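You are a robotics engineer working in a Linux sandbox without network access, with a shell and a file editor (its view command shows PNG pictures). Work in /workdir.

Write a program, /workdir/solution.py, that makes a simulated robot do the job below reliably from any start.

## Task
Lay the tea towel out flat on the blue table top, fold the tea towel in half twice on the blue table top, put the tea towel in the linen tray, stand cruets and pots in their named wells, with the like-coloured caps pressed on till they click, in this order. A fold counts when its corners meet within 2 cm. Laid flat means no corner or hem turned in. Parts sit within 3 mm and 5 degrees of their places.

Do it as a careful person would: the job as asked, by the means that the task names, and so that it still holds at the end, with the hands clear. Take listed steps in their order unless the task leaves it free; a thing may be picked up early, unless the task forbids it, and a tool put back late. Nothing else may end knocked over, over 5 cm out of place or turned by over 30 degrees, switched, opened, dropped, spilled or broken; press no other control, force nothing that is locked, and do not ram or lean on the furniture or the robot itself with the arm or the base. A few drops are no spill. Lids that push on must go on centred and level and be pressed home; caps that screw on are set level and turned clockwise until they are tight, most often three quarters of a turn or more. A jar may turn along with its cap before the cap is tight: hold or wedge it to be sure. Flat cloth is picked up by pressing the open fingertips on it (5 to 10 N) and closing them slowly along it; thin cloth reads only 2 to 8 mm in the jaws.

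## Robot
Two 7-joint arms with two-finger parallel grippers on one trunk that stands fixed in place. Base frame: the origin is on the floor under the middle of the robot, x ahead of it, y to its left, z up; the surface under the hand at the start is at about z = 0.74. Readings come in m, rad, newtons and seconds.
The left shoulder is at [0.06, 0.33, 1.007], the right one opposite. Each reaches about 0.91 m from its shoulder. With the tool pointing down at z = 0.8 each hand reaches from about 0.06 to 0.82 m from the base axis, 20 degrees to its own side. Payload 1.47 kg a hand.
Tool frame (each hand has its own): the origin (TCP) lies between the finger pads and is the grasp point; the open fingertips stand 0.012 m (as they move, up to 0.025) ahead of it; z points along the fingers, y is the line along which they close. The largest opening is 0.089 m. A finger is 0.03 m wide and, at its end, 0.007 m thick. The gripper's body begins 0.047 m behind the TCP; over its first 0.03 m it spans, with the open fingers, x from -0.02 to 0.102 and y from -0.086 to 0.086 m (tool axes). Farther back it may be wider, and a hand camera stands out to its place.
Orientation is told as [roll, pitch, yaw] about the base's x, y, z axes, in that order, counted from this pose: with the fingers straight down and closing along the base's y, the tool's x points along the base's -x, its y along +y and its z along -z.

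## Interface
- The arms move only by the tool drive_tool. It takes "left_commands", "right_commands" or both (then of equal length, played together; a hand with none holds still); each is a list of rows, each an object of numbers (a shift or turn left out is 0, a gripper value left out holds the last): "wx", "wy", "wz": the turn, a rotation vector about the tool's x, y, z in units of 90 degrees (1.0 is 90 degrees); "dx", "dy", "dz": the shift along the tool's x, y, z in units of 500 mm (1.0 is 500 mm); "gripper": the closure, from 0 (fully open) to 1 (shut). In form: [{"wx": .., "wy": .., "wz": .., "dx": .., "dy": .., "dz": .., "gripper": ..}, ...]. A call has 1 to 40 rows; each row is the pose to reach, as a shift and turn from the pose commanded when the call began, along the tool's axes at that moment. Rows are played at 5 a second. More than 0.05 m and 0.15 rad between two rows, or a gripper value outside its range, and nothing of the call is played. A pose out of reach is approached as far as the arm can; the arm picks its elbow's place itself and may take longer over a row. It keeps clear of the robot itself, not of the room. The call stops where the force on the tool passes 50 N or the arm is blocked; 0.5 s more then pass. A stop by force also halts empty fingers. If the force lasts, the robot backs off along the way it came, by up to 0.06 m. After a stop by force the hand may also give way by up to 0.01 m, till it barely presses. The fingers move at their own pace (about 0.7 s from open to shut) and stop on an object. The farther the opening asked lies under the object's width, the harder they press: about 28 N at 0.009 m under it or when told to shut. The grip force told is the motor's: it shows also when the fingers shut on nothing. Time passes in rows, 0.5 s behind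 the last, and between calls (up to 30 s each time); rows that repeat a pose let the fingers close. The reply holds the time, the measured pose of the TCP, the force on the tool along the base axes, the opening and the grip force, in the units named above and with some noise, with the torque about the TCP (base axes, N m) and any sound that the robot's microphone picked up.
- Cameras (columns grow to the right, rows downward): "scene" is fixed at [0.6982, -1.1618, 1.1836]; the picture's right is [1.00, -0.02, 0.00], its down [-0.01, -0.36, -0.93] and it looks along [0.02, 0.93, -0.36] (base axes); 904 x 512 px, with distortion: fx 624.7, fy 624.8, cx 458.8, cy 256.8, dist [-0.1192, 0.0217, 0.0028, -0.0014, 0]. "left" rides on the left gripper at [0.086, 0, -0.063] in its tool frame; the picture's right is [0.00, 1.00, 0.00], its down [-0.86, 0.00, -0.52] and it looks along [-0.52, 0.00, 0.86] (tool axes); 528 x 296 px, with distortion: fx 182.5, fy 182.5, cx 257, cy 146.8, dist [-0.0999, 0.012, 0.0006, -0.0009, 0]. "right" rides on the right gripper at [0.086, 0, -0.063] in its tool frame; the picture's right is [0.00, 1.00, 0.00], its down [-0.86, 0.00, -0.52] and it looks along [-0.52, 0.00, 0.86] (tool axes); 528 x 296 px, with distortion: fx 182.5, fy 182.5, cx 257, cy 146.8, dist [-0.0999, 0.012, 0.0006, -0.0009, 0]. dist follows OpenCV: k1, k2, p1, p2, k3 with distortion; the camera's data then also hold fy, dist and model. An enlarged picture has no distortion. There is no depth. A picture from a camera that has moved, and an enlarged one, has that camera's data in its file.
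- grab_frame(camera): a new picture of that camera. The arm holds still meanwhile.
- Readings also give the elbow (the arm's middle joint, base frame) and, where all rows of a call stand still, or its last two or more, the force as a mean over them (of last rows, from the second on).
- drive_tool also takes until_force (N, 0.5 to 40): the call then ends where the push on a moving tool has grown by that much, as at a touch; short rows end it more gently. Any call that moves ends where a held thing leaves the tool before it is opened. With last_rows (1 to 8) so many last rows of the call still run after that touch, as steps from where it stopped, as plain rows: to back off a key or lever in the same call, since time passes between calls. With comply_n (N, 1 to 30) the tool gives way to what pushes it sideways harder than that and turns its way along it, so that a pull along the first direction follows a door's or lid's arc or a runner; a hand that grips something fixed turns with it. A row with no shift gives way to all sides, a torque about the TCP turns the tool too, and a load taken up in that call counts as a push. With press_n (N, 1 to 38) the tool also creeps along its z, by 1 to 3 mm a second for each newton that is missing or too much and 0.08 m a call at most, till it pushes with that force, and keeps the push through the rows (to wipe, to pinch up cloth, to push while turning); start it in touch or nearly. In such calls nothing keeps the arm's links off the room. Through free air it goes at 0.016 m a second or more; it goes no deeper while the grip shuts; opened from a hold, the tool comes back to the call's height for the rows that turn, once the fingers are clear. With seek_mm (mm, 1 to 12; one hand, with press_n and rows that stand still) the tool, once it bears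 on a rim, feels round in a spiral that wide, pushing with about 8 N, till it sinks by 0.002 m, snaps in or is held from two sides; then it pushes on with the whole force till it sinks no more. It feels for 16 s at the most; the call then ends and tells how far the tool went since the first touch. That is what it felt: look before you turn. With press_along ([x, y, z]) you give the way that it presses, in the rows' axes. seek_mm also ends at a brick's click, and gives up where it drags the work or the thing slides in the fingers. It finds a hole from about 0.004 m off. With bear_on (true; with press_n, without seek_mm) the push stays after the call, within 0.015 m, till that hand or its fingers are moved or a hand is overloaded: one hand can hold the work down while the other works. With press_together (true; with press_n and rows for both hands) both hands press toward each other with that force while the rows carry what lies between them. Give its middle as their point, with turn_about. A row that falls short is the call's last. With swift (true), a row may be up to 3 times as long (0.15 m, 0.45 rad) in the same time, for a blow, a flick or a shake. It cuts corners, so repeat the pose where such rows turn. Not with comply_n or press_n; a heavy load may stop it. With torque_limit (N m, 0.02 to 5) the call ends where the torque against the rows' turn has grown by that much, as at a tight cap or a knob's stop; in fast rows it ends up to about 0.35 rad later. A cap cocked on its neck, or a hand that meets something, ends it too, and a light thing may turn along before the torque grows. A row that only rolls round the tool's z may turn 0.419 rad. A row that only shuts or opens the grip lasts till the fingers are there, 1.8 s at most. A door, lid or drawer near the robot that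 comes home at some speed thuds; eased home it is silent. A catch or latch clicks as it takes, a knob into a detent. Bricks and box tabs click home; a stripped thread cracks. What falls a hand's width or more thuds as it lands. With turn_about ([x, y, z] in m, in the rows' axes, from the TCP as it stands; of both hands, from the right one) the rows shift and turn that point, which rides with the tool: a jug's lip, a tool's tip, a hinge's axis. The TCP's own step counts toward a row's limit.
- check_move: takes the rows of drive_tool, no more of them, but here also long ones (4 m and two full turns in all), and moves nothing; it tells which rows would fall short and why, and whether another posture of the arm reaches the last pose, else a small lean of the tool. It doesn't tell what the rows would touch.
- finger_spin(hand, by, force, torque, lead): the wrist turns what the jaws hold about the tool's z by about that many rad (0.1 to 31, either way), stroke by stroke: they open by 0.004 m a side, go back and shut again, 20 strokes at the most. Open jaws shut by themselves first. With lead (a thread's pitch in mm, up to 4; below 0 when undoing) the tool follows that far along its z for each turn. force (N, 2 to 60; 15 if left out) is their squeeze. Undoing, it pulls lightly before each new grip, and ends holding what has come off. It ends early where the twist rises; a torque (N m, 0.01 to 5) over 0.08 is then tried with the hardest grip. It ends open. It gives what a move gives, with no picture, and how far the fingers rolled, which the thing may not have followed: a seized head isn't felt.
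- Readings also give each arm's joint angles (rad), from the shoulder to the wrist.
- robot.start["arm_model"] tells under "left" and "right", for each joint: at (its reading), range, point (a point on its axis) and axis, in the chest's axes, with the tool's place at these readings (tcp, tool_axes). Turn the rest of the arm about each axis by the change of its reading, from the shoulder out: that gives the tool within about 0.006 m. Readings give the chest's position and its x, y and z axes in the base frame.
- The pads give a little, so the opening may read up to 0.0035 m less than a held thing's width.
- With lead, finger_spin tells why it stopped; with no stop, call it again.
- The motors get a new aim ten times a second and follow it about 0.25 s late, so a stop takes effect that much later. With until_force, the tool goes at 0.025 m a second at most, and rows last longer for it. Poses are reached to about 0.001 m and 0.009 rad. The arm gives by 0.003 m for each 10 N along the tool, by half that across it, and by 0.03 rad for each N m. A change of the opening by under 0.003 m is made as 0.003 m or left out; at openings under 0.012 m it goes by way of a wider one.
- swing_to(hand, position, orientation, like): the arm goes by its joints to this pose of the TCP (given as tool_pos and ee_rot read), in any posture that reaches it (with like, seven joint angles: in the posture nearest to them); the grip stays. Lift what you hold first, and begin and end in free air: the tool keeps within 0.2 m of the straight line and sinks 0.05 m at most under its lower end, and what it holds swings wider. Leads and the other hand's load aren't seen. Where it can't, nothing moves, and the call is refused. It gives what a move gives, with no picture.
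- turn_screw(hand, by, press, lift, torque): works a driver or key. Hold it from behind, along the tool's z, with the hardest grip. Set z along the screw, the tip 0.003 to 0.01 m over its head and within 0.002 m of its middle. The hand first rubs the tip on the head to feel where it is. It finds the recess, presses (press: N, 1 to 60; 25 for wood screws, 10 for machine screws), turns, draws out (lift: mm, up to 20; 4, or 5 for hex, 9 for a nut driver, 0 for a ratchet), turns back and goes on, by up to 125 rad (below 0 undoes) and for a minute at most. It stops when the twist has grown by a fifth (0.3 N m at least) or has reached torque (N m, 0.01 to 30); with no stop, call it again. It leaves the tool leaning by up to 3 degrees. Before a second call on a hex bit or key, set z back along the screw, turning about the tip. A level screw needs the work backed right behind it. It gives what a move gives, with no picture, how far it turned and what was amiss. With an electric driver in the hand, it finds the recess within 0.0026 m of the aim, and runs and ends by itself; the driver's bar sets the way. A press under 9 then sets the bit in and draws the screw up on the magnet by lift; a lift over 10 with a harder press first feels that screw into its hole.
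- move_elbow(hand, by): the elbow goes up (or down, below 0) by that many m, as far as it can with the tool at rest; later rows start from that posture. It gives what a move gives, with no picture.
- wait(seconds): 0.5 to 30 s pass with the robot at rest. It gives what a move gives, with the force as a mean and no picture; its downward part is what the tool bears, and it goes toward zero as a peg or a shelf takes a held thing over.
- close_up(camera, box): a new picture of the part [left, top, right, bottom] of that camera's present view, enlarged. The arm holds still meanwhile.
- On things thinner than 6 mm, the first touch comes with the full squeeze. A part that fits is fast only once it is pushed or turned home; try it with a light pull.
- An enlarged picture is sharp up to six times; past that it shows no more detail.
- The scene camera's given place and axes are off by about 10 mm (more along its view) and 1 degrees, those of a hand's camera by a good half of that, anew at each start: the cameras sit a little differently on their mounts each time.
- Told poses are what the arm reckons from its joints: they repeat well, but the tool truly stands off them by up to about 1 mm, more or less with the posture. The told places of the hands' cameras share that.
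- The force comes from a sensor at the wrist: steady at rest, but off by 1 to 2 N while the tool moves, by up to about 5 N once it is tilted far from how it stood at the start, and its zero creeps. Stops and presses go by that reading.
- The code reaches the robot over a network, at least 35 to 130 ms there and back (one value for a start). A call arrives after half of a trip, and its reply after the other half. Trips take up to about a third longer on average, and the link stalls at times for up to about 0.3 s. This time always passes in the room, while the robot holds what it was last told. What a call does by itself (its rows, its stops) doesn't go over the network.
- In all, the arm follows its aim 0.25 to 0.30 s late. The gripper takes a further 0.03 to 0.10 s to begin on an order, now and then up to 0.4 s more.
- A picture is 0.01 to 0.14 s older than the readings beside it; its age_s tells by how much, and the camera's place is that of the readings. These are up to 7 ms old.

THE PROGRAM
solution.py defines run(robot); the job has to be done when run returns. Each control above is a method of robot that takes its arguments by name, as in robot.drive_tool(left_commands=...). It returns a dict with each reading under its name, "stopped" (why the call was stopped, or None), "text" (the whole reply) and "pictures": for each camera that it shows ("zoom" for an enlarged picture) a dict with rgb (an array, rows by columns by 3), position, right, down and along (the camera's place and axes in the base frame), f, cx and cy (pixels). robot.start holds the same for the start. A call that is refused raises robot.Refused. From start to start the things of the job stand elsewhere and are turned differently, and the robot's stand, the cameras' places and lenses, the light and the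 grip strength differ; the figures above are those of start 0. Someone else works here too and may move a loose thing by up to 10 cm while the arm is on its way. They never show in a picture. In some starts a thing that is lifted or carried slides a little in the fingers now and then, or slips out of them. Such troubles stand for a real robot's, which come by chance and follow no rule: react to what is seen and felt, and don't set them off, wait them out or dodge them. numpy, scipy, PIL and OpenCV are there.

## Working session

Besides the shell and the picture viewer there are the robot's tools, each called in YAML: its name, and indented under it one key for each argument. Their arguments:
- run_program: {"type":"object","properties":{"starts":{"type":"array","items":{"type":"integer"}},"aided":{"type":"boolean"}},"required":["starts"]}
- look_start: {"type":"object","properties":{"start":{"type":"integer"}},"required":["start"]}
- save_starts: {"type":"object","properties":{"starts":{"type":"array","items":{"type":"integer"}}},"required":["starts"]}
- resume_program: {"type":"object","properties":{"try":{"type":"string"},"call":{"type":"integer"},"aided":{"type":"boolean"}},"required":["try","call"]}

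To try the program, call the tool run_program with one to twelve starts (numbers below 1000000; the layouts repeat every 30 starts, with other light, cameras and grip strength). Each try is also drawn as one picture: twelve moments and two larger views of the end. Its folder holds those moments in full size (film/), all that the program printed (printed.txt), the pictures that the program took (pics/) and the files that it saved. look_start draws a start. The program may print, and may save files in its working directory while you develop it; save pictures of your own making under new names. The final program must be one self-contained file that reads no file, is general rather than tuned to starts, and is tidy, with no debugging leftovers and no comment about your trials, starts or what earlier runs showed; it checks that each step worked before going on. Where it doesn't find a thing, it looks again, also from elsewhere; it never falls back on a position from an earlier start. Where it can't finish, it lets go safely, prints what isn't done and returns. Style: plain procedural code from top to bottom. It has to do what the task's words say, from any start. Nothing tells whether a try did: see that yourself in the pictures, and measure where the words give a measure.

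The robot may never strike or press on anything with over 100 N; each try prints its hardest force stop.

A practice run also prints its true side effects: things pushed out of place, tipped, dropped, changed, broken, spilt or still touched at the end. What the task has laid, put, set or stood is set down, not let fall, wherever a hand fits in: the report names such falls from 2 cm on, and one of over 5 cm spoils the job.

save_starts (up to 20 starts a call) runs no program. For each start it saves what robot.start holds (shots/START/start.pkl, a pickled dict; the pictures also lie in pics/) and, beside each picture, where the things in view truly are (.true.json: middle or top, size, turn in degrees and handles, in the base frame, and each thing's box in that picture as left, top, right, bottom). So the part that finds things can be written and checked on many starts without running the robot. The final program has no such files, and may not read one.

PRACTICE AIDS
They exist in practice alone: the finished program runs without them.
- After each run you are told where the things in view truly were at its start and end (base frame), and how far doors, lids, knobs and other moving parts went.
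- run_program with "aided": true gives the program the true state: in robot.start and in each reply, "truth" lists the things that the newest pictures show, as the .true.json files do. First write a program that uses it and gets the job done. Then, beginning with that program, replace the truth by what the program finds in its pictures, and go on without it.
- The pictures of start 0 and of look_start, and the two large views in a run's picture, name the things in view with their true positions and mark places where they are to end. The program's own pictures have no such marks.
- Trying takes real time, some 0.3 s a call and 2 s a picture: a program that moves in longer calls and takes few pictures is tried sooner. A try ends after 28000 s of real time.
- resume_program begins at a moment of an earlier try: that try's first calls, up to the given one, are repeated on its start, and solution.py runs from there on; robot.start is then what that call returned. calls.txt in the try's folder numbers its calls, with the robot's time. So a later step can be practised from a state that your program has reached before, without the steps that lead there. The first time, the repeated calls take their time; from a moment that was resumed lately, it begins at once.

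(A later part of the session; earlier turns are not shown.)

```bash
cd /workdir && for s in 12 14 20 17; do echo "== $s"; awk '/STAGE tray/{f=1} f' runs/057_start$s/log.txt | grep -v '^CORNER' | cut -c1-330 | grep -n -E 'scoop|put_in_tray|swing|Going|Beginn|TRAY|FIT|MATCH|GRIP' | head -40; done
```

```text
== 12
6:415 rise<swing t858/3078 L[554,-7,965] F[1,0,-1] g0.0/23 C[[-7,66,10],[-15,56,1],[-13,71,3],[19,46,11]] o0.27
7:416 swing<rest t860/3081 L[420,300,1120] F[1,0,-1] g0.0/22 C[[-7,66,10],[-15,56,1],[-13,71,3],[19,46,11]] o0.27
8:417 rise<swing t862/3083 R[403,-82,965] F[1,0,0] g0.0/20 C[[-7,66,10],[-15,56,1],[-13,71,3],[19,46,11]] o0.27
9:418 swing<rest t865/3089 R[370,-520,1121] F[1,0,0] g0.0/21 C[[-7,66,10],[-15,56,1],[-13,71,3],[19,46,11]] o0.27
13:421 swing<rest t870/3097 R[369,-521,1121] F[1,-1,0] g88.8/0 C[[-7,66,10],[-15,56,1],[-13,71,3],[19,46,11]] o0.27
18:426 rise<swing t882/3121 L[367,-54,964] F[0,0,-1] g0.0/23 C[[-41,65,9],[-47,55,-4],[-46,70,-1],[-14,45,11]] o0.27
19:427 swing<rest t885/3124 L[420,301,1120] F[0,0,-1] g0.0/23 C[[-41,65,9],[-47,55,-4],[-46,70,-1],[-14,45,11]] o0.27
24:MATCH [[-27, 20], [-1, -15]] max 41
25:430 swing<rest t891/3133 R[370,-520,1120] F[1,0,0] g88.8/0 C[[-41,65,9],[-47,55,-4],[-46,70,-1],[-14,45,11]] o0.27
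26:431 swing<scoop t895/3139 L[367,-63,916] F[0,0,-1] g0.0/23 C[[-41,65,9],[-47,55,-4],[-46,70,-1],[-14,45,11]] o0.27
27:432 scoop<put_in_tray t897/3142 L[347,-62,744] F[1,-1,-1] g88.1/0 C[[-41,65,9],[-47,55,-4],[-46,70,-1],[-14,45,11]] o0.27
28:433 scoop<put_in_tray t903/3165 L[332,-63,782] F[1,0,-1] g3.6/28 C[[-24,65,37],[-37,58,32],[-31,72,34],[-16,45,12]] o0.26
29:434 set_gap<scoop t904/3170 L[332,-63,782] F[1,0,-1] g3.6/27 C[[-24,65,37],[-37,58,32],[-31,72,34],[-16,45,12]] o0.26
30:GRIP [0.0036]
31:436 put_in_tray<put_towel_away t907/3190 L[439,-65,1055] F[0,0,-1] g3.6/28 C[[88,66,308],[62,58,306],[70,71,308],[95,47,276]] o0.05
32:Going on without a swing: swing_to was refused (it found no way there; nothing moved).
33:437 put_in_tray<put_towel_away t911/3215 L[421,125,1056] F[0,0,-1] g3.6/28 E[111,417,1287] J[-85,24,126,115,-20,81,0] STOP stopped in row 21 (left hand): the arm was blocked (forearm on something outside); the com C[[23,317,310],[43,338,308],[43,326,308],[6,326,275]] o0.06
34:Beginning the towel again: stopped in row 21 (left hand): the arm was blocked (forearm on something outside); the commanded pose is now the measured one.
40:443 rise<swing t923/3264 L[681,-162,961] F[0,-1,-1] g49.6/0 C[[340,52,47],[334,49,33],[342,51,33],[299,40,48]] o0.15
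41:444 swing<rest t926/3268 L[420,300,1120] F[0,-1,-1] g49.6/0 C[[340,52,47],[334,49,33],[342,51,33],[299,40,48]] o0.15
44:MATCH [[41, 12], [-8, -2]] max 44
== 14
6:203 rise<swing t425/1361 L[547,36,965] F[0,-1,1] g0.0/23 C[[-10,-110,2],[-5,-105,4],[-3,-101,6],[-7,-110,1]] o0.26
7:204 swing<rest t427/1364 L[420,300,1120] F[-1,0,0] g0.0/22 C[[-10,-110,2],[-5,-105,4],[-3,-101,6],[-7,-110,1]] o0.26
8:205 rise<swing t428/1366 R[403,-35,965] F[0,-1,0] g0.0/20 C[[-10,-110,2],[-5,-105,4],[-3,-101,6],[-7,-110,1]] o0.26
9:206 swing<rest t432/1372 R[370,-520,1120] F[0,-1,0] g0.0/20 C[[-10,-110,2],[-5,-105,4],[-3,-101,6],[-7,-110,1]] o0.26
13:209 swing<rest t437/1381 R[369,-521,1120] F[0,-1,0] g88.8/0 C[[-10,-110,2],[-5,-105,4],[-3,-101,6],[-7,-110,1]] o0.26
18:214 rise<swing t449/1415 L[363,-2,966] F[0,-1,0] g0.0/23 C[[-50,-110,-2],[-45,-105,1],[-44,-101,4],[-47,-110,-3]] o0.26
19:215 swing<rest t452/1420 L[420,300,1120] F[-1,0,0] g0.0/22 C[[-50,-110,-2],[-45,-105,1],[-44,-101,4],[-47,-110,-3]] o0.26
24:MATCH [[-3, 0], [-1, -4]] max 11
25:218 swing<rest t457/1428 R[370,-520,1120] F[0,0,0] g88.8/0 C[[-50,-110,-2],[-45,-105,1],[-44,-101,4],[-47,-110,-3]] o0.26
26:219 swing<scoop t461/1433 L[368,-12,916] F[-1,0,0] g0.0/22 C[[-50,-110,-2],[-45,-105,1],[-44,-101,4],[-47,-110,-3]] o0.26
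27:220 scoop<put_in_tray t463/1438 L[341,-12,745] F[-1,0,0] g87.6/0 C[[-50,-110,-2],[-45,-105,1],[-44,-101,4],[-47,-110,-3]] o0.26
28:221 scoop<put_in_tray t469/1466 L[332,-12,782] F[-1,0,0] g4.8/6 C[[-31,-109,34],[-28,-103,33],[-11,-96,40],[-33,-109,28]] o0.25
29:222 set_gap<scoop t470/1470 L[332,-12,782] F[-1,0,0] g4.8/6 C[[-31,-108,34],[-28,-103,33],[-11,-96,40],[-33,-109,28]] o0.25
30:GRIP [0.0048]
31:224 put_in_tray<put_towel_away t473/1495 L[436,-18,1050] F[0,0,1] g4.8/5 C[[73,-116,303],[76,-110,301],[91,-105,301],[65,-115,297]] o0.05
32:Going on without a swing: swing_to was refused (it found no way there; nothing moved).
33:225 put_in_tray<put_towel_away t478/1532 L[438,395,1049] F[0,0,0] g4.8/6 E[99,592,1143] J[-91,68,125,117,-53,108,-12] STOP stopped in row 21 (left hand): the arm was blocked (forearm on something outside); the com C[[45,401,301],[42,395,300],[37,384,299],[50,403,297]] o0.05
34:Beginning the towel again: stopped in row 21 (left hand): the arm was blocked (forearm on something outside); the commanded pose is now the measured one.
39:231 rise<swing t489/1599 L[687,44,965] F[0,0,0] g50.1/0 C[[262,23,26],[261,19,27],[258,6,31],[278,34,19]] o0.16
40:232 swing<rest t492/1602 L[420,300,1120] F[0,0,0] g50.1/0 C[[262,23,26],[261,19,27],[258,6,31],[278,34,19]] o0.16
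43:235 swing<rest t497/1610 R[369,-522,1119] F[0,-1,0] g88.8/0 C[[262,23,26],[261,19,27],[258,6,31],[278,34,19]] o0.16
114:310 swing<rest t656/2308 L[420,300,1121] F[0,0,0] g50.1/0 C[[-6,178,1],[-14,-138,1],[460,-145,1],[462,149,1]] o0.97
115:311 swing<rest t659/2312 R[370,-521,1120] F[-1,0,0] g49.7/0 C[[-6,178,1],[-14,-138,1],[460,-145,1],[462,149,1]] o0.97
119:FIT [471. 304.] [ 6. 10. 11. 17.] [-17.   3.]
120:MATCH [[-468, 29], [-474, 7]] max 567
128:GRIP [0.0023, 0.0023]
134:324 swing<rest t694/2418 L[420,300,1121] F[0,1,1] g59.5/0 C[[17,162,1],[12,-153,3],[22,-170,1],[15,147,1]] o0.51
135:325 swing<rest t697/2422 R[370,-520,1120] F[0,-1,0] g59.5/0 C[[17,162,1],[12,-153,3],[22,-170,1],[15,147,1]] o0.51
139:FIT [236. 321.] [7. 9. 2. 3.] [-6.  7.]
140:MATCH [[2, 15], [-10, 17]] max 332
146:332 rise<swing t719/2482 L[402,71,966] F[0,0,1] g0.0/22 C[[-3,-149,1],[310,-156,3],[326,-149,1],[11,-150,1]] o0.52
147:333 swing<rest t722/2485 L[420,300,1121] F[0,0,0] g0.0/23 C[[-3,-149,1],[310,-156,3],[326,-149,1],[11,-150,1]] o0.52
148:334 rise<swing t723/2488 R[629,-72,965] F[0,0,0] g0.0/20 C[[-3,-149,1],[310,-156,3],[326,-149,1],[11,-150,1]] o0.52
149:335 swing<rest t726/2492 R[370,-520,1120] F[0,-1,0] g0.0/21 C[[-3,-149,1],[310,-156,3],[326,-149,1],[11,-150,1]] o0.52
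157:342 rise<swing t745/2533 L[361,84,965] F[0,0,0] g0.0/22 C[[-46,-149,-5],[269,-156,3],[285,-148,1],[-33,-150,1]] o0.51
158:343 swing<rest t748/2539 L[420,300,1121] F[0,0,0] g0.0/23 C[[-46,-149,-5],[269,-156,3],[285,-148,1],[-33,-150,1]] o0.51
159:344 rise<swing t750/2541 R[361,-68,966] F[0,0,0] g0.0/20 C[[-46,-149,-5],[269,-156,3],[285,-148,1],[-33,-150,1]] o0.51
160:345 swing<rest t754/2546 R[370,-520,1120] F[0,0,0] g0.0/20 C[[-46,-149,-5],[269,-156,3],[285,-148,1],[-33,-150,1]] o0.51
165:MATCH [[-13, 1], [-16, -8]] max 331
166:348 swing<scoop t761/2556 L[368,77,916] F[0,1,0] g0.0/23 C[[-46,-149,-5],[269,-156,3],[285,-148,1],[-33,-150,1]] o0.51
== 20
6:254 rise<swing t503/1670 L[447,37,965] F[0,0,0] g0.0/20 C[[-55,-40,1],[-52,-38,10],[-55,-43,9],[-56,-41,3]] o0.26
7:255 swing<rest t505/1672 L[420,300,1120] F[0,0,0] g0.0/20 C[[-55,-40,1],[-52,-38,10],[-55,-43,9],[-56,-41,3]] o0.26
8:256 rise<swing t507/1674 R[302,-37,966] F[0,0,0] g0.0/19 C[[-55,-40,1],[-52,-38,10],[-55,-43,9],[-56,-41,3]] o0.26
9:257 swing<rest t510/1680 R[370,-520,1120] F[0,0,0] g0.0/18 C[[-55,-40,1],[-52,-38,10],[-55,-43,9],[-56,-41,3]] o0.26
13:260 swing<rest t516/1688 R[370,-520,1120] F[0,0,0] g88.4/0 C[[-55,-40,1],[-52,-38,10],[-55,-43,9],[-56,-41,3]] o0.26
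18:265 rise<swing t527/1718 L[267,-8,966] F[0,0,0] g0.0/20 C[[-91,-40,-1],[-89,-39,9],[-91,-44,8],[-92,-42,1]] o0.26
19:266 swing<rest t530/1722 L[420,300,1121] F[0,0,0] g0.0/20 C[[-91,-40,-1],[-89,-39,9],[-91,-44,8],[-92,-42,1]] o0.26
24:MATCH [[1, 2], [2, 5]] max 5
25:269 swing<rest t536/1729 R[370,-521,1120] F[0,0,0] g88.4/0 C[[-91,-40,-1],[-89,-39,9],[-91,-44,8],[-92,-42,1]] o0.26
26:270 swing<scoop t539/1734 L[267,-16,915] F[0,1,0] g0.0/20 C[[-91,-40,-1],[-89,-39,9],[-91,-44,8],[-92,-42,1]] o0.26
27:271 scoop<put_in_tray t541/1738 L[248,-17,745] F[0,1,0] g88.4/0 C[[-91,-40,-1],[-89,-39,9],[-91,-44,8],[-92,-42,1]] o0.26
28:272 scoop<put_in_tray t547/1763 L[232,-15,781] F[0,1,0] g4.4/25 C[[-84,-37,25],[-72,-36,36],[-75,-42,34],[-84,-39,28]] o0.25
29:273 set_gap<scoop t548/1767 L[232,-16,782] F[0,1,0] g4.4/25 C[[-84,-37,25],[-71,-36,36],[-75,-43,34],[-84,-39,28]] o0.25
30:GRIP [0.0044]
31:275 put_in_tray<put_towel_away t551/1792 L[340,-22,1056] F[0,0,-1] g4.4/25 C[[13,-41,303],[37,-42,308],[38,-47,306],[14,-42,305]] o0.05
32:276 swing<put_in_tray t553/1807 L[340,-21,1055] F[0,1,-1] g4.4/25 C[[-17,27,303],[-21,-3,307],[-23,-2,306],[-18,26,305]] o0.05
33:277 put_in_tray<put_towel_away t557/1831 L[339,418,1056] F[0,0,-1] g4.4/24 E[-83,396,1259] J[17,-41,-24,134,-16,85,-106] C[[58,487,305],[33,501,308],[35,502,307],[60,491,306]] o0.06
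34:TRAY (array([0.545, 0.337]), np.float64(-15.666666666666668)) (array([0.539, 0.333]), np.float64(-13.666666666666666))
35:279 put_in_tray<put_towel_away t561/1858 L[520,366,943] F[0,0,0] g4.4/25 C[[233,439,192],[218,449,196],[223,450,196],[234,444,193]] o0.19
36:281 put_in_tray<put_towel_away t563/1878 L[605,343,822] F[0,1,0] g4.4/25 C[[319,415,70],[300,426,75],[312,426,74],[320,420,72]] o0.23
37:283 put_in_tray<put_towel_away t565/1894 L[639,333,787] F[0,0,0] g4.4/25 C[[352,406,36],[342,414,41],[344,416,41],[353,411,37]] o0.25
38:285 open_ahead<put_in_tray t567/1902 L[660,328,787] F[0,0,0] g30.4/0 C[[366,403,6],[361,410,14],[365,412,13],[367,410,7]] o0.27
41:FIT [162. 242.] [1. 2. 1. 2.] [-3.  5.]
42:MATCH [[-1, -7], [-4, -2]] max 9
45:290 swing<rest t575/1912 L[420,299,1120] F[0,0,0] g88.9/0
49:MATCH [[-1, -7], [-4, -2]] max 9
== 17
6:226 rise<swing t455/1573 L[418,74,965] F[0,0,0] g0.0/22 C[[124,-48,1],[118,-48,9],[123,-48,6],[125,-48,3]] o0.27
7:227 swing<rest t458/1578 L[420,301,1120] F[0,0,0] g0.0/23 C[[124,-48,1],[118,-48,9],[123,-48,6],[125,-48,3]] o0.27
8:228 rise<swing t459/1580 R[419,-79,965] F[0,0,0] g0.0/20 C[[124,-48,1],[118,-48,9],[123,-48,6],[125,-48,3]] o0.27
9:229 swing<rest t463/1586 R[370,-520,1120] F[0,0,0] g0.0/20 C[[124,-48,1],[118,-48,9],[123,-48,6],[125,-48,3]] o0.27
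14:MATCH [[-1, 0], [-5, 0]] max 7
15:232 rise<swing t468/1593 R[458,-65,964] F[0,0,0] g88.8/0 C[[124,-48,1],[118,-48,9],[123,-48,6],[125,-48,3]] o0.27
16:233 swing<rest t470/1595 R[370,-520,1120] F[0,0,0] g88.8/0 C[[124,-48,1],[118,-48,9],[123,-48,6],[125,-48,3]] o0.27
17:234 swing<scoop t473/1599 L[418,-3,915] F[0,1,0] g0.0/22 C[[124,-48,1],[118,-48,9],[123,-48,6],[125,-48,3]] o0.27
18:235 scoop<put_in_tray t475/1603 L[398,-2,745] F[0,0,0] g88.3/0 C[[124,-48,1],[118,-48,9],[123,-48,6],[125,-48,3]] o0.27
19:236 scoop<put_in_tray t482/1630 L[384,-4,782] F[1,1,0] g10.3/26 C[[123,-48,1],[117,-48,10],[122,-48,7],[124,-48,3]] o0.25
20:237 set_gap<scoop t482/1635 L[384,-4,782] F[1,1,0] g10.3/26 C[[123,-48,1],[117,-48,10],[122,-48,7],[124,-48,3]] o0.25
21:GRIP [0.0103]
22:239 put_in_tray<put_towel_away t485/1654 L[450,-2,976] F[0,0,0] g4.1/28 C[[39,-9,49],[61,9,52],[56,5,46],[40,-4,45]] o0.08
23:Going on without a swing: swing_to was refused (it found no way there; nothing moved).
24:240 put_in_tray<put_towel_away t488/1676 L[638,88,976] F[0,0,0] g4.1/28 C[[164,153,48],[185,130,52],[178,140,44],[170,156,44]] o0.08
25:TRAY (array([0.634, 0.269]), np.float64(1.333333333333333)) (array([0.655, 0.259]), np.float64(2.0))
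26:242 put_in_tray<put_towel_away t492/1696 L[658,211,886] F[0,0,0] g4.1/28 C[[160,191,5],[173,186,12],[164,182,4],[167,186,3]] o0.15
27:244 put_in_tray<put_towel_away t494/1712 L[654,275,819] F[0,0,0] g4.1/28 C[[144,227,6],[144,232,17],[140,222,15],[146,223,10]] o0.19
28:246 put_in_tray<put_towel_away t495/1723 L[654,310,788] F[0,0,1] g4.1/28 C[[148,245,6],[149,250,16],[146,240,15],[151,241,10]] o0.22
29:248 open_ahead<put_in_tray t497/1736 L[653,333,788] F[0,0,0] g30.0/0 C[[148,245,6],[149,249,15],[146,239,13],[151,241,10]] o0.25
32:FIT [164. 231.] [7. 9. 5. 8.] [-9.  8.]
33:MATCH [[-3, 4], [3, 10]] max 10
36:253 swing<rest t506/1749 L[420,300,1121] F[0,0,0] g88.8/0
40:MATCH [[-3, 4], [3, 10]] max 10
```

```bash
cd /workdir && for d in runs/057_start*; do echo "== $d"; grep -E '^(STAGE|Beginning|FIT|span|LOW|Stopped)' $d/log.txt | sed -E 's/^span ([0-9.]{5})[0-9]* .*/s\1/; s/^LOW (\[[^]]*\]).*/L\1/; s/Beginning the towel again:/AGAIN/' | cut -c1-80 | tr '\n' ' ' | sed 's/STAGE/\n  STAGE/g' | cut -c1-520; echo; done
```

```text
== runs/057_start12

  STAGE flatten L[-0.003  0.042  0.004] s0.428 L[-0.028 -0.03  -0.013] s0.479 L[-0.004  0.021  0.012] s0.566 s0.524 s0.226 FIT [471. 311.] [ 9.  6. 15.  6.] [-14.   5.] 
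  STAGE fold1 FIT [240. 325.] [13.  8.  0.  5.] [-12.  11.] AGAIN the corners of the first fold do not meet. 
  STAGE flatten L[ 0.01  -0.061 -0.042] s0.341 L[ 0.009  0.    -0.004] s0.378 L[-0.083 -0.042 -0.035] s0.371 L[0.009 0.019 0.002] s0.372 L[ 0.008  0.006 -0.01 ] s0.588 s0.530 s0.226 FIT [469. 310.] [10.  8. 16.  6.] [-13.   6.] 
  STAGE fold1 FIT [238. 317.] [6. 6. 3. 2.] [-6.  7.] 
  STAGE fold2 FIT [163. 248.] [ 1.  3.  4. 10.] [-8. 10.] 
  STAGE tray AGAIN stopped in row 21 (left hand): the arm was blocked (forearm on something o Stopped: late. 

== runs/057_start13

  STAGE flatten L[0.01  0.034 0.001] s0.420 L[ 0.016 -0.063 -0.007] s0.481 L[-0.006  0.004  0.001] s0.547 AGAIN no corner of the towel lies free. 
  STAGE flatten L[ 0.001  0.001 -0.01 ] s0.554 s0.517 s0.225 FIT [468. 299.] [ 7. 10. 27. 18.] [-31.   0.] AGAIN the towel does not lie flat. 
  STAGE flatten L[-0.014 -0.013  0.004] s0.462 L[-0.01  -0.012 -0.004] s0.551 s0.524 s0.225 FIT [463. 303.] [ 9. 15. 16. 29.] [-34.   7.] AGAIN the towel does not lie flat. Stopped: late. 

== runs/057_start14

  STAGE flatten L[ 0.007 -0.004  0.004] s0.526 s0.527 s0.226 FIT [471. 304.] [ 5. 12.  8. 17.] [-14.   2.] 
  STAGE fold1 FIT [235. 312.] [ 5.  7. 14.  3.] [-11.   2.] 
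  STAGE fold2 FIT [159. 239.] [4. 1. 6. 4.] [-5.  5.] 
  STAGE tray AGAIN stopped in row 21 (left hand): the arm was blocked (forearm on something o 
  STAGE flatten L[ 0.005 -0.036 -0.009] s0.251 L[ 0.015 -0.003 -0.013] s0.602 s0.523 s0.225 FIT [471. 304.] [ 6. 10. 11. 17.] [-17.   3.] 
  STAGE fold1 FIT [236. 321.] [7. 9. 2. 3.] [-6.  7.] 
  STAGE fold2 FIT [162. 239.] [5. 1. 7. 1.] [-7.  4.] 
  STAGE tray AGAIN stopped in row 21 (left hand): the arm was blocked (forearm on something o Stopped: late. 

== runs/057_start15

  STAGE flatten L[0.004 0.026 0.018] s0.493 L[ 0.018  0.013 -0.005] s0.560 s0.521 s0.225 FIT [469. 311.] [ 9.  6. 17.  5.] [-12.   3.] 
  STAGE fold1 FIT [236. 313.] [6. 4. 4. 5.] [-5.  3.] 
  STAGE fold2 FIT [161. 238.] [1. 1. 4. 1.] [-2.  4.] 
  STAGE tray AGAIN stopped in row 5 (left hand): the arm was blocked (forearm on something ou 
  STAGE flatten L[ 0.015  0.006 -0.003] s0.500 L[-0.001 -0.038  0.004] s0.566 s0.525 L[ 0.006  0.013 -0.013] s0.563 s0.226 FIT [467. 311.] [12.  9. 13.  5.] [-11.   4.] 
  STAGE fold1 FIT [236. 315.] [6. 5. 1. 1.] [-4.  1.] 
  STAGE fold2 AGAIN the towel could not be drawn over the table's edge. Stopped: late. 

== runs/057_start16

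  STAGE flatten L[ 0.002 -0.001  0.01 ] s0.510 L[ 0.002 -0.015  0.037] s0.517 s0.226 FIT [474. 307.] [13.  8. 18. 13.] [-17.   6.] 
  STAGE fold1 FIT [238. 318.] [7. 4. 2. 3.] [-6.  5.] 
  STAGE fold2 FIT [162. 241.] [2. 3. 1. 3.] [-2.  7.] 
  STAGE tray AGAIN stopped in row 18 (left hand): the arm was blocked (forearm on something o 
  STAGE flatten L[-0.007  0.062 -0.008] s0.305 L[-0.003 -0.007  0.015] s0.372 L[ 0.01   0.005 -0.006] s0.571 L[-0.005  0.006  0.012] s0.545 s0.227 FIT [472. 307.] [ 4. 10.  9. 12.] [-12.   6.] 
  STAGE fold1 FIT [237. 318.] [3. 6. 1. 2.] [-6.  4.] 
  STAGE fold2 FIT [162. 242.] [3. 3. 4. 0.] [-3.  7.] 
  STAGE tray AGAIN stopped in row 18 (left hand): the arm was blocked (forearm on something o Stopped: late. 

== runs/057_start17

  STAGE flatten L[ 0.005 -0.005  0.004] s0.496 L[-0.027  0.006  0.013] s0.548 s0.527 s0.226 FIT [469. 308.] [11.  6. 21.  7.] [-18.   3.] 
  STAGE fold1 FIT [236. 313.] [5. 6. 6. 1.] [-6.  3.] 
  STAGE fold2 FIT [160. 238.] [1. 3. 5. 0.] [-3.  4.] 
  STAGE tray FIT [164. 231.] [7. 9. 5. 8.] [-9.  8.] 
  STAGE items 

== runs/057_start18

  STAGE flatten L[-0.009 -0.01   0.005] s0.528 L[-0.001  0.002 -0.014] s0.568 s0.225 FIT [474. 300.] [10. 10. 31. 12.] [-36.   5.] AGAIN the towel does not lie flat. 
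  STAGE flatten L[-0.005  0.004  0.002] s0.479 L[-0.019  0.014  0.02 ] s0.559 s0.521 s0.226 FIT [472. 302.] [ 9.  8. 16. 32.] [-32.   4.] AGAIN the towel does not lie flat. 
  STAGE flatten L[-0.001 -0.017  0.01 ] s0.499 L[-0.016  0.    -0.006] s0.560 s0.528 s0.226 FIT [470. 301.] [ 9.  7. 20. 26.] [-30.   1.] AGAIN the towel does not lie flat. Stopped: late. 

== runs/057_start19

  STAGE flatten L[-0.005  0.009  0.005] s0.497 L[ 0.005 -0.02   0.009] s0.562 s0.527 s0.226 FIT [477. 307.] [ 4.  6. 16.  5.] [-15.   4.] 
  STAGE fold1 FIT [240. 316.] [2. 3. 4. 2.] [-4.  4.] 
  STAGE fold2 FIT [163. 242.] [1. 1. 1. 2.] [-1.  7.] 
  STAGE tray AGAIN stopped in row 5 (left hand): the arm was blocked (forearm on something ou 
  STAGE flatten L[ 0.086  0.042 -0.072] s0.315 L[0.004 0.001 0.012] s0.416 L[-0.004  0.008  0.003] s0.559 s0.527 s0.225 FIT [477. 308.] [ 7.  8. 16.  8.] [-14.   4.] 
  STAGE fold1 FIT [237. 317.] [5. 2. 4. 3.] [-5.  5.] 
  STAGE fold2 FIT [161. 241.] [1. 1. 1. 3.] [-2.  6.] 
  STAGE tray AGAIN stopped in row 7 (left hand): the arm was blocked (forearm on something ou Stopped: late. 

== runs/057_start20

  STAGE flatten L[-0.008 -0.009  0.024] s0.502 L[ 0.01  -0.019 -0.001] s0.556 L[-0.015 -0.001 -0.001] s0.556 s0.226 FIT [475. 309.] [ 6.  5. 14.  7.] [-12.   4.] 
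  STAGE fold1 FIT [237. 315.] [2. 5. 4. 2.] [-6.  5.] 
  STAGE fold2 FIT [162. 240.] [3. 2. 1. 1.] [-2.  5.] 
  STAGE tray FIT [162. 242.] [1. 2. 1. 2.] [-3.  5.] 
  STAGE items 

== runs/057_start26

  STAGE flatten L[ 0.022  0.013 -0.001] s0.446 L[ 0.03  -0.011  0.016] s0.522 s0.525 s0.226 FIT [473. 303.] [ 8.  5. 13. 10.] [-16.   3.] 
  STAGE fold1 FIT [236. 312.] [6. 5. 9. 5.] [-8.  4.] 
  STAGE fold2 FIT [158. 240.] [5. 1. 2. 2.] [-4.  5.] 
  STAGE tray AGAIN the towel is not wholly in the tray. 
  STAGE flatten L[ 0.014 -0.019 -0.001] s0.520 s0.531 s0.226 FIT [471. 304.] [ 8.  9. 19. 12.] [-20.   2.] 
  STAGE fold1 FIT [236. 316.] [5. 7. 6. 2.] [-6.  4.] 
  STAGE fold2 FIT [163. 238.] [3. 3. 3. 3.] [-3.  5.] 
  STAGE tray AGAIN the towel is not wholly in the tray. Stopped: late. 

== runs/057_start29

  STAGE flatten L[0.022 0.014 0.004] s0.422 L[-0.014 -0.026  0.003] s0.503 L[-0.001 -0.02   0.005] s0.548 L[0.    0.008 0.031] s0.511 s0.210 FIT [474. 292.] [ 9.  5. 26. 20.] [-24.   5.] AGAIN the towel does not lie flat. 
  STAGE flatten L[-0.019  0.043  0.001] s0.420 L[ 0.013  0.093 -0.02 ] s0.462 L[ 0.009 -0.013 -0.002] s0.471 L[ 0.019  0.06  -0.01 ] s0.490 L[ 0.001 -0.027  0.001] s0.474 AGAIN the towel's opposite corners were not found. Stopped: late. 

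== runs/057_start7

  STAGE flatten L[ 0.044  0.018 -0.008] s0.452 L[-0.006 -0.002 -0.015] s0.506 L[-0.083  0.018 -0.021] s0.498 L[0.002 0.015 0.016] s0.477 L[-0.006 -0.038 -0.036] s0.492 AGAIN the towel's opposite corners were not found. 
  STAGE flatten L[0.012 0.014 0.003] s0.400 L[-0.004  0.098 -0.037] s0.509 L[ 0.013 -0.01   0.003] s0.511 s0.522 s0.226 FIT [468. 303.] [ 8. 16. 18. 29.] [-25.   6.] AGAIN the towel does not lie flat. Stopped: late. 
```

```bash
cd /workdir && cat t/farc.py; cat t/lay.py; python3 t/farc.py 057 12 13 14 15 16 17 18 19 20 26
```

```text
import sys,re,glob,cv2,numpy as np
run=sys.argv[1]; rows=[]
for s in sys.argv[2].split(','):
    d=f'runs/{run}_start{s}'; n=0
    pics=sorted(glob.glob(d+'/pics/*_zoom.png'))
    for l in open(d+'/log.txt'):
        m=re.match(r'(\d+) ',l)
        if m: n=int(m.group(1))
        if re.match(r'FIT \[4',l):
            o=sorted(glob.glob(d+'/o[0-9]*.png'),key=lambda p:abs(int(p.split('/o')[-1][:-4])-n))[0]
            im=cv2.imread(o); g=(im[...,1]==255)&(im[...,0]==0)&(im[...,2]==0); ys,xs=np.nonzero(g); top=ys.min(); cx=int(xs[ys<top+100].mean())
            c=cv2.resize(im[top-15:top+115,cx-125:cx+125],None,fx=2.5,fy=2.5,interpolation=cv2.INTER_CUBIC); cv2.putText(c,f'{s}:{n} '+l[4:45],(5,20),0,0.6,(255,255,255),2); rows.append(c)
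k=3
while len(rows)%k: rows.append(rows[0]*0)
cv2.imwrite('v.png',np.vstack([np.hstack(rows[i:i+k]) for i in range(0,len(rows),k)]))
# far corners relative to the fingertips during the last lay_out calls: (along, outward, height) in mm
import sys,re,ast,numpy as np
from numpy import array,float32
run=sys.argv[1]
for s in sys.argv[2].split(','):
    L=open(f'runs/{run}_start{s}/log.txt').read().splitlines()
    S=eval([l for l in L if l.startswith('STATE')][-1][6:],dict(np=np,array=array,float32=float32)); c0,yaw=S['bay']; a=np.radians(yaw); R=np.array([[np.cos(a),-np.sin(a)],[np.sin(a),np.cos(a)]])
    for i,l in enumerate(L):
        if not re.match(r'FIT \[4',l): continue
        rows=[x for x in L[max(0,i-25):i] if 'lay_out' in x and ' C[' in x][-int(sys.argv[3]):]
        out={'L':[],'R':[]}
        for x in rows:
            C=np.array(ast.literal_eval(re.search(r' C(\[\[.*?\]\])',x).group(1))); far=C[np.argsort(-C[:,0])[:2]]; far=far[np.argsort(-far[:,1])]
            for k,(h,sd) in enumerate((('L',1),('R',-1))):
                p=np.array(ast.literal_eval(re.search(' '+h+r'(\[.*?\])',x).group(1))); q=(p[:2]-1000*c0)@R
                out[h].append('%d:%d,%d'%(sd*q[1],sd*far[k][1],far[k][2]))
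        print(s,l[4:44].replace(' ',''),'L',' '.join(out['L']),' R',' '.join(out['R']))
```

View /workdir/v.png

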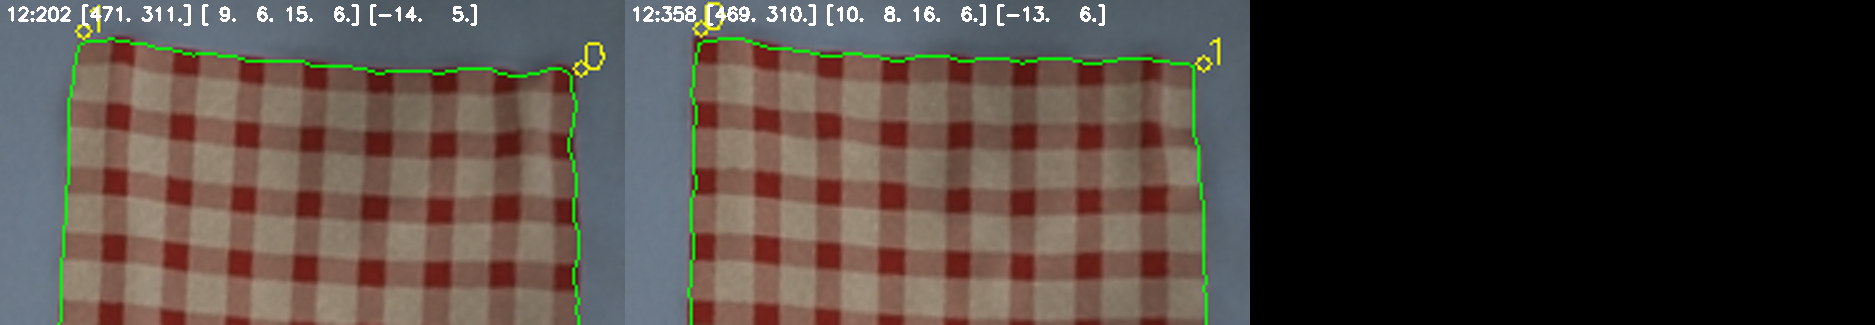

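```bash
cd /workdir && python3 t/farc.py 057 13,14,15,16,17,18,19,20,26,29,7 && python3 -c "
import cv2; im=cv2.imread('v.png'); cv2.imwrite('v.png',cv2.resize(im,None,fx=0.8,fy=0.8))"; python3 t/lay.py 057 13,14,16,17,18,19,20 4
```

```text
13 [468.299.][7.10.27.18.][-31.0. L 114:121,27 98:106,11 113:122,10 114:151,1  R 113:109,27 100:90,12 113:111,10 113:105,1
13 [463.303.][9.15.16.29.][-34.7. L 111:105,26 98:101,5 113:117,5 113:126,1  R 112:120,39 99:101,18 114:115,15 114:145,2
14 [471.304.][5.12.8.17.][-14.2. L 112:112,29 97:96,10 112:112,9 112:143,2  R 114:113,25 98:101,7 113:117,6 113:151,1
14 [471.304.][6.10.11.17.][-17.3. L 112:118,27 96:106,6 112:121,7 112:149,1  R 113:120,29 98:107,11 112:122,11 112:145,1
16 [474.307.][13.8.18.13.][-17.6. L 114:119,27 99:104,8 114:118,7 113:144,1  R 114:120,24 96:106,7 112:122,6 112:146,2
16 [472.307.][4.10.9.12.][-12.6. L 112:118,26 99:106,7 114:122,6 115:149,3  R 112:120,26 97:106,8 112:122,7 112:151,1
17 [469.308.][11.6.21.7.][-18.3. L 113:109,29 100:96,13 114:109,12 116:141,1  R 112:118,27 96:103,9 113:121,9 113:153,1
18 [474.300.][10.10.31.12.][-36.5. L 113:112,24 99:99,4 114:115,3 114:152,1  R 112:122,23 96:105,1 110:120,1 110:127,3
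18 [472.302.][9.8.16.32.][-32.4. L 113:107,15 99:85,1 114:99,1 114:102,1  R 108:113,23 95:101,3 110:116,2 110:149,1
18 [470.301.][9.7.20.26.][-30.1. L 112:110,24 99:96,8 114:105,4 114:101,1  R 110:120,20 95:105,3 110:121,2 110:149,2
19 [477.307.][4.6.16.5.][-15.4. L 111:107,24 99:97,4 113:112,4 114:151,1  R 111:117,21 95:100,1 110:118,1 109:149,1
19 [477.308.][7.8.16.8.][-14.4. L 112:115,25 99:101,5 114:117,5 113:152,1  R 107:114,22 95:103,4 109:117,2 110:146,1
20 [475.309.][6.5.14.7.][-12.4. L 112:117,22 97:100,3 112:116,2 112:150,1  R 110:116,21 96:102,2 111:119,1 111:149,1
```

View /workdir/v.png

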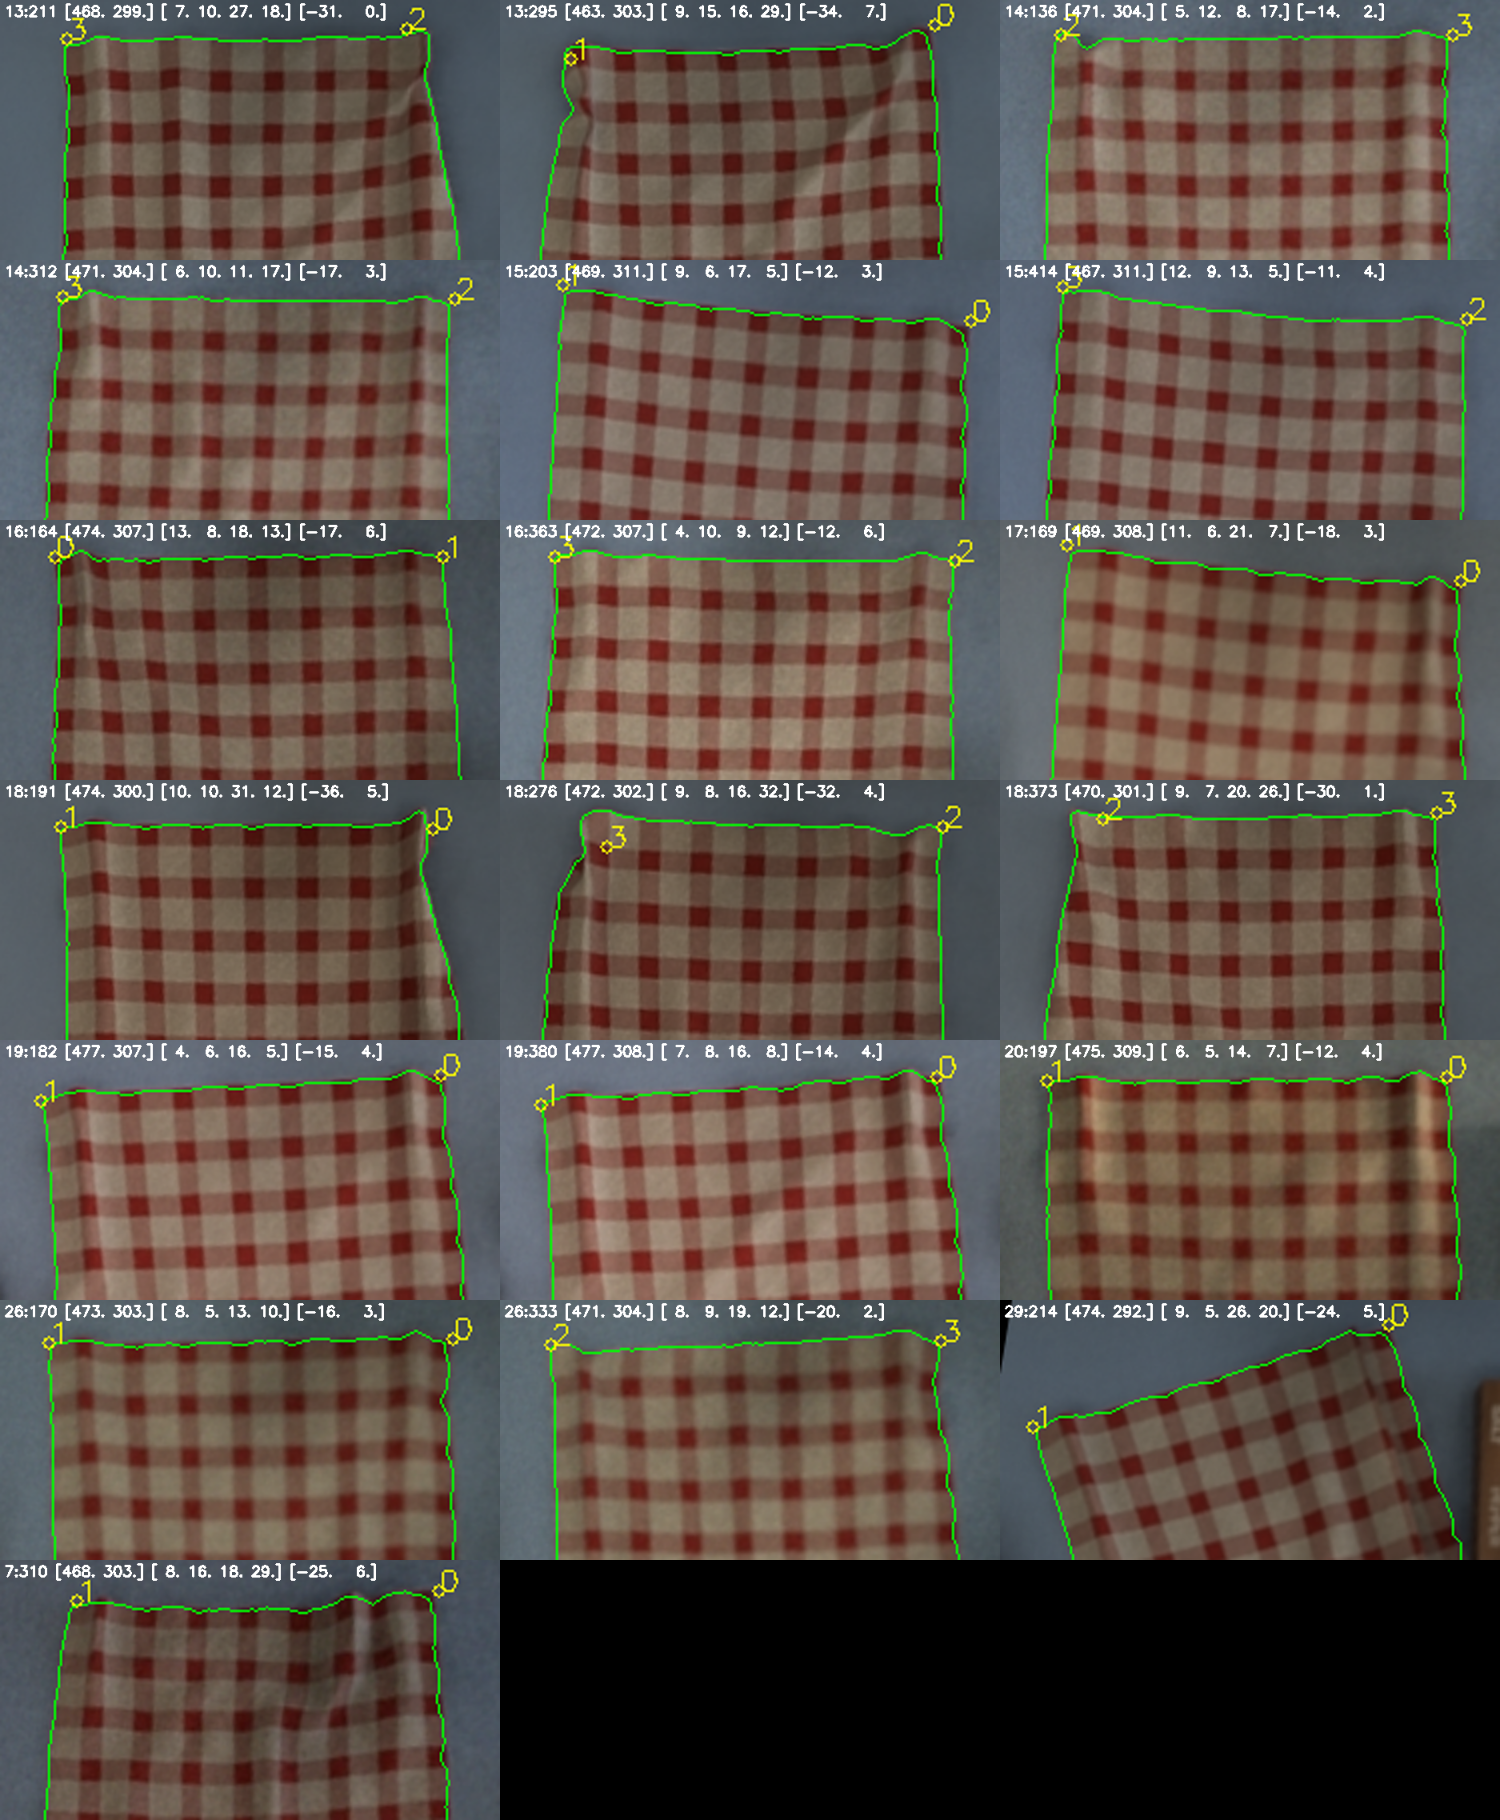

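```bash
cd /workdir && cat t/mid.py t/ld.py; python3 t/mid.py 057; grep -h '^CAL' runs/057_start*/log.txt | cut -c1-200
```

```text
import sys; sys.path.insert(0,'/workdir/t')
from ld import *
import re,ast,glob
from numpy import array,float32
m=load(10,20,30,35,40,45); S=m.state
for run in sys.argv[1:]:
  for d in sorted(glob.glob(f'runs/{run}_start*')):
    L=open(d+'/log.txt').read().splitlines(); st=[l for l in L if l.startswith('STATE')]
    if not st: continue
    S.update(eval(st[-1][6:],dict(np=np,array=array,float32=float32)))
    shots_=[p for p in pickle.load(open(d+'/shots.pkl','rb')) if p.get('tag')=='top']
    for i,l in enumerate(L):
        if l!='STAGE fold1': continue
        row=next(x for x in L[i:] if ' pinch<' in x and ' C[' in x or 'travel<pinch' in x); n=int(row.split()[0])
        p=max((p for p in shots_ if p['n']<n),key=lambda p:p['n']); T=np.array(next(t for t in p['truth'] if t['name']=='tea towel')['own_corners'])[:,:2]
        o=m.towel_outline(p,m.bay(.24,0),.43); q=m.quad_of(o); T=np.array([T[np.argmin(np.linalg.norm(T-c,axis=1))] for c in q])
        H=[np.array(ast.literal_eval(re.search(' '+h+r'(\[.*?\])',row).group(1)))[:2]/1000 for h in 'LR']
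        a,b=(T[0]+T[3])/2,(T[1]+T[2])/2; nrm=m.heading(m.bearing(a-b)-90)
        ways=[m.unit(q[3]-q[0]),m.unit(q[2]-q[1])]
        a2,b2=q[0]+.2365*ways[0],q[1]+.2365*ways[1]; new=[a2+.11*(b2-a2),b2+.11*(a2-b2)]
        a3,b3=(q[0]+q[3])/2,(q[1]+q[2])/2; new2=[a3+.11*(b3-a3),b3+.11*(a3-b3)]
        res=next((x for x in L[i:] if x.startswith('MATCH')),'')
        f=lambda P:np.round([1000*(h-a)@nrm for h in P],1)
        print(d[5:].replace('_start',':'),'hand',f(H),'near+',f(new),'mid',f(new2),'corner err',np.round(1000*(q-T)@nrm).astype(int),'len',np.round(1000*np.linalg.norm(T[[3,2]]-T[:2],axis=1)).astype(int),res[6:])
# load the sources as a module without touching solution.py
import glob,types,pickle,sys,numpy as np
sys.path.insert(0,'/workdir')
from lay import truth
def load(*parts):
    m=types.ModuleType('m'); t=''.join(open(glob.glob(f'/workdir/src/{p}*.py')[0]).read() for p in parts)
    m.DEV={}; m.show=lambda *a:0
    open('/tmp/m_src.py','w').write(t); exec(compile(t,'/tmp/m_src.py','exec'),m.__dict__); m.state['mount']={h:np.zeros(6) for h in m.HANDS}; return m
SETS=[('009',s) for s in (0,3,4,5,7,8,10,12,17,24,26,29)]+[('011',s) for s in range(12)]
def shots(r,s): return [dict({'gap':.089},**p) for p in pickle.load(open(f'/workdir/runs/{r}_start{s}/shots.pkl','rb'))]
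def mounts():
    return pickle.load(open('/workdir/t/mounts.pkl','rb'))
np.set_printoptions(precision=1,suppress=True,linewidth=200)
057:12 hand [-6.2 -0.6] near+ [-6.5 -2.1] mid [-6.5 -4.5] corner err [-6 -1 -7 -7] len [474 473] [[4, -25], [-32, -23]] max 339
057:12 hand [-7.   3.2] near+ [-5.3  0.2] mid [-7.1 -2.2] corner err [ -5  -3   0 -11] len [475 465] [[-28, -9], [0, -15]] max 328
057:14 hand [-0.1 -0.9] near+ [-0.4  1.9] mid [-1.6  0.8] corner err [-1  2  0 -3] len [472 472] [[-5, 2], [-3, 0]] max 317
057:14 hand [ 2.4 -0.5] near+ [0.9 1.6] mid [0.3 0.6] corner err [-1  2 -1  2] len [469 474] [[2, 15], [-10, 17]] max 332
057:15 hand [-3.9 -0.1] near+ [-4.2 -1.3] mid [-5.1 -3.5] corner err [-4 -3 -4 -7] len [474 470] [[3, -2], [-1, 0]] max 318
057:15 hand [-2.3  1.8] near+ [-2.6  0.6] mid [-3.8 -3.9] corner err [-2  0 -7 -6] len [476 470] [[-1, 0], [-2, 2]] max 316
057:16 hand [-4.8  1.8] near+ [-1.3 -3.3] mid [-3.2 -1. ] corner err [-5 -4  2 -2] len [466 473] [[-2, 9], [3, 8]] max 324
057:16 hand [ 2.2 -1.7] near+ [ 0.1 -0.6] mid [ 0.5 -1.8] corner err [-1 -2 -2  3] len [471 471] [[-3, 8], [-5, 12]] max 325
057:17 hand [-2.7 -0.6] near+ [-1.3 -1.7] mid [-2.2 -5. ] corner err [ 0 -4 -7 -3] len [475 469] [[0, 1], [0, 6]] max 319
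057:19 hand [-2.9 -2.1] near+ [-2.3 -4.4] mid [-0.3 -2.7] corner err [-4 -5 -1  4] len [469 472] [[1, -1], [1, 3]] max 319
057:19 hand [-3.1 -1.9] near+ [-2.6 -2.8] mid [-1.2 -1.2] corner err [-6 -4  2  3] len [467 470] [[2, -2], [1, 0]] max 317
057:20 hand [-4.8 -2.8] near+ [-4.4 -3.1] mid [-2.8 -3.1] corner err [-6 -4 -2  0] len [471 470] [[0, 2], [2, 3]] max 320
057:26 hand [-3.3  1.9] near+ [-2.2 -0.9] mid [-2.6 -0.2] corner err [-3 -1  2 -3] len [472 471] [[1, -1], [2, 0]] max 318
057:26 hand [-2.5  4.5] near+ [-0.9  2.2] mid [-3.5  2.6] corner err [-3  1  6 -6] len [470 469] [[-1, -10], [-2, -7]] max 325
CAL 24 [0, 20, 11, 1, 1, 1, 19, 1, 0, 1, 0, 1, 1, 1, 1, 0, 2, 1, 1, 0, 0, 0, 0, 1] [  2.   4.  -4.  -4.  -8. -10.   2.   3.  -6.  -4.  -1. -19.]
CAL 23 [1, 37, 0, 0, 0, 1, 0, 5, 2, 2, 1, 1, 0, 1, 0, 1, 1, 0, 28, 1, 1, 1, 1] [  3.  -1.  -8.   2.  -4.  -6.  -4.   3. -14.  -1.  -1.  -4.]
CAL 25 [0, 0, 1, 1, 79, 0, 1, 0, 0, 1, 0, 22, 1, 1, 0, 1, 0, 1, 2, 1, 1, 0, 1, 1, 1] [-1. -3. 10. -7. -1. -5. -0. -1.  7. 11. -9.  4.]
CAL 25 [0, 0, 1, 1, 1, 2, 0, 0, 0, 1, 1, 3, 1, 0, 0, 2, 1, 0, 1, 0, 12, 1, 1, 18, 1] [ -0.  -0.  -6. -12.   1.   1.  -1.   3.  -1.  -6.  -4.   1.]
CAL 23 [9, 0, 0, 0, 0, 2, 1, 1, 0, 0, 1, 0, 1, 1, 0, 1, 1, 0, 0, 0, 0, 1, 0] [ -1.   2.  -5.  -2.  -6. -11.   0.  -8.  -1.   2.   4.  -9.]
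CAL 25 [0, 0, 0, 0, 1, 1, 1, 0, 1, 1, 0, 0, 1, 0, 0, 1, 4, 0, 1, 1, 2, 0, 2, 1, 0] [  8.  -7.   1.   3. -14.  13.  -3.   2.  -0.  -1.  -5.   1.]
CAL 23 [0, 0, 0, 1, 0, 0, 0, 0, 1, 1, 0, 0, 0, 0, 0, 1, 1, 0, 1, 1, 1, 0, 1] [-0. -4.  1. -8.  7. -5.  6. -4.  5.  8. -3.  3.]
CAL 26 [2, 1, 0, 1, 34, 1, 0, 2, 4, 1, 4, 1, 1, 0, 1, 1, 4, 0, 4, 1, 0, 3, 2, 1, 5, 3] [ 3.  4.  1.  2. -1. 14. -0.  4.  9.  5.  1. 20.]
CAL 25 [3, 1, 3, 35, 0, 0, 0, 1, 0, 0, 2, 0, 1, 1, 3, 1, 2, 2, 1, 0, 0, 1, 0, 0, 0] [  6.  -3.  -0.  -7.  -0.   2.   0.  -5. -16.   7.   8.   6.]
CAL 26 [1, 0, 0, 1, 0, 1, 0, 0, 0, 0, 2, 1, 0, 0, 1, 1, 2, 0, 4, 0, 1, 34, 1, 1, 35, 1] [ -2.   3. -12.  -0.   4.  -8.  -4.  -2.   2.  -2.   1.   1.]
CAL 25 [1, 0, 2, 1, 0, 56, 0, 0, 1, 1, 0, 0, 1, 1, 0, 1, 1, 12, 0, 2, 1, 1, 1, 0, 0] [ -1.  -2.   4.   7.  -3.   5.   5.   5.  -6.  -4.  -1. -24.]
CAL 24 [0, 0, 0, 0, 1, 1, 1, 1, 0, 1, 0, 0, 0, 1, 1, 1, 2, 1, 1, 1, 1, 1, 1, 2] [ -7.   3. -13.  -2.  -8.  -6.   4.   1.   4.  -9.   5. -16.]
```

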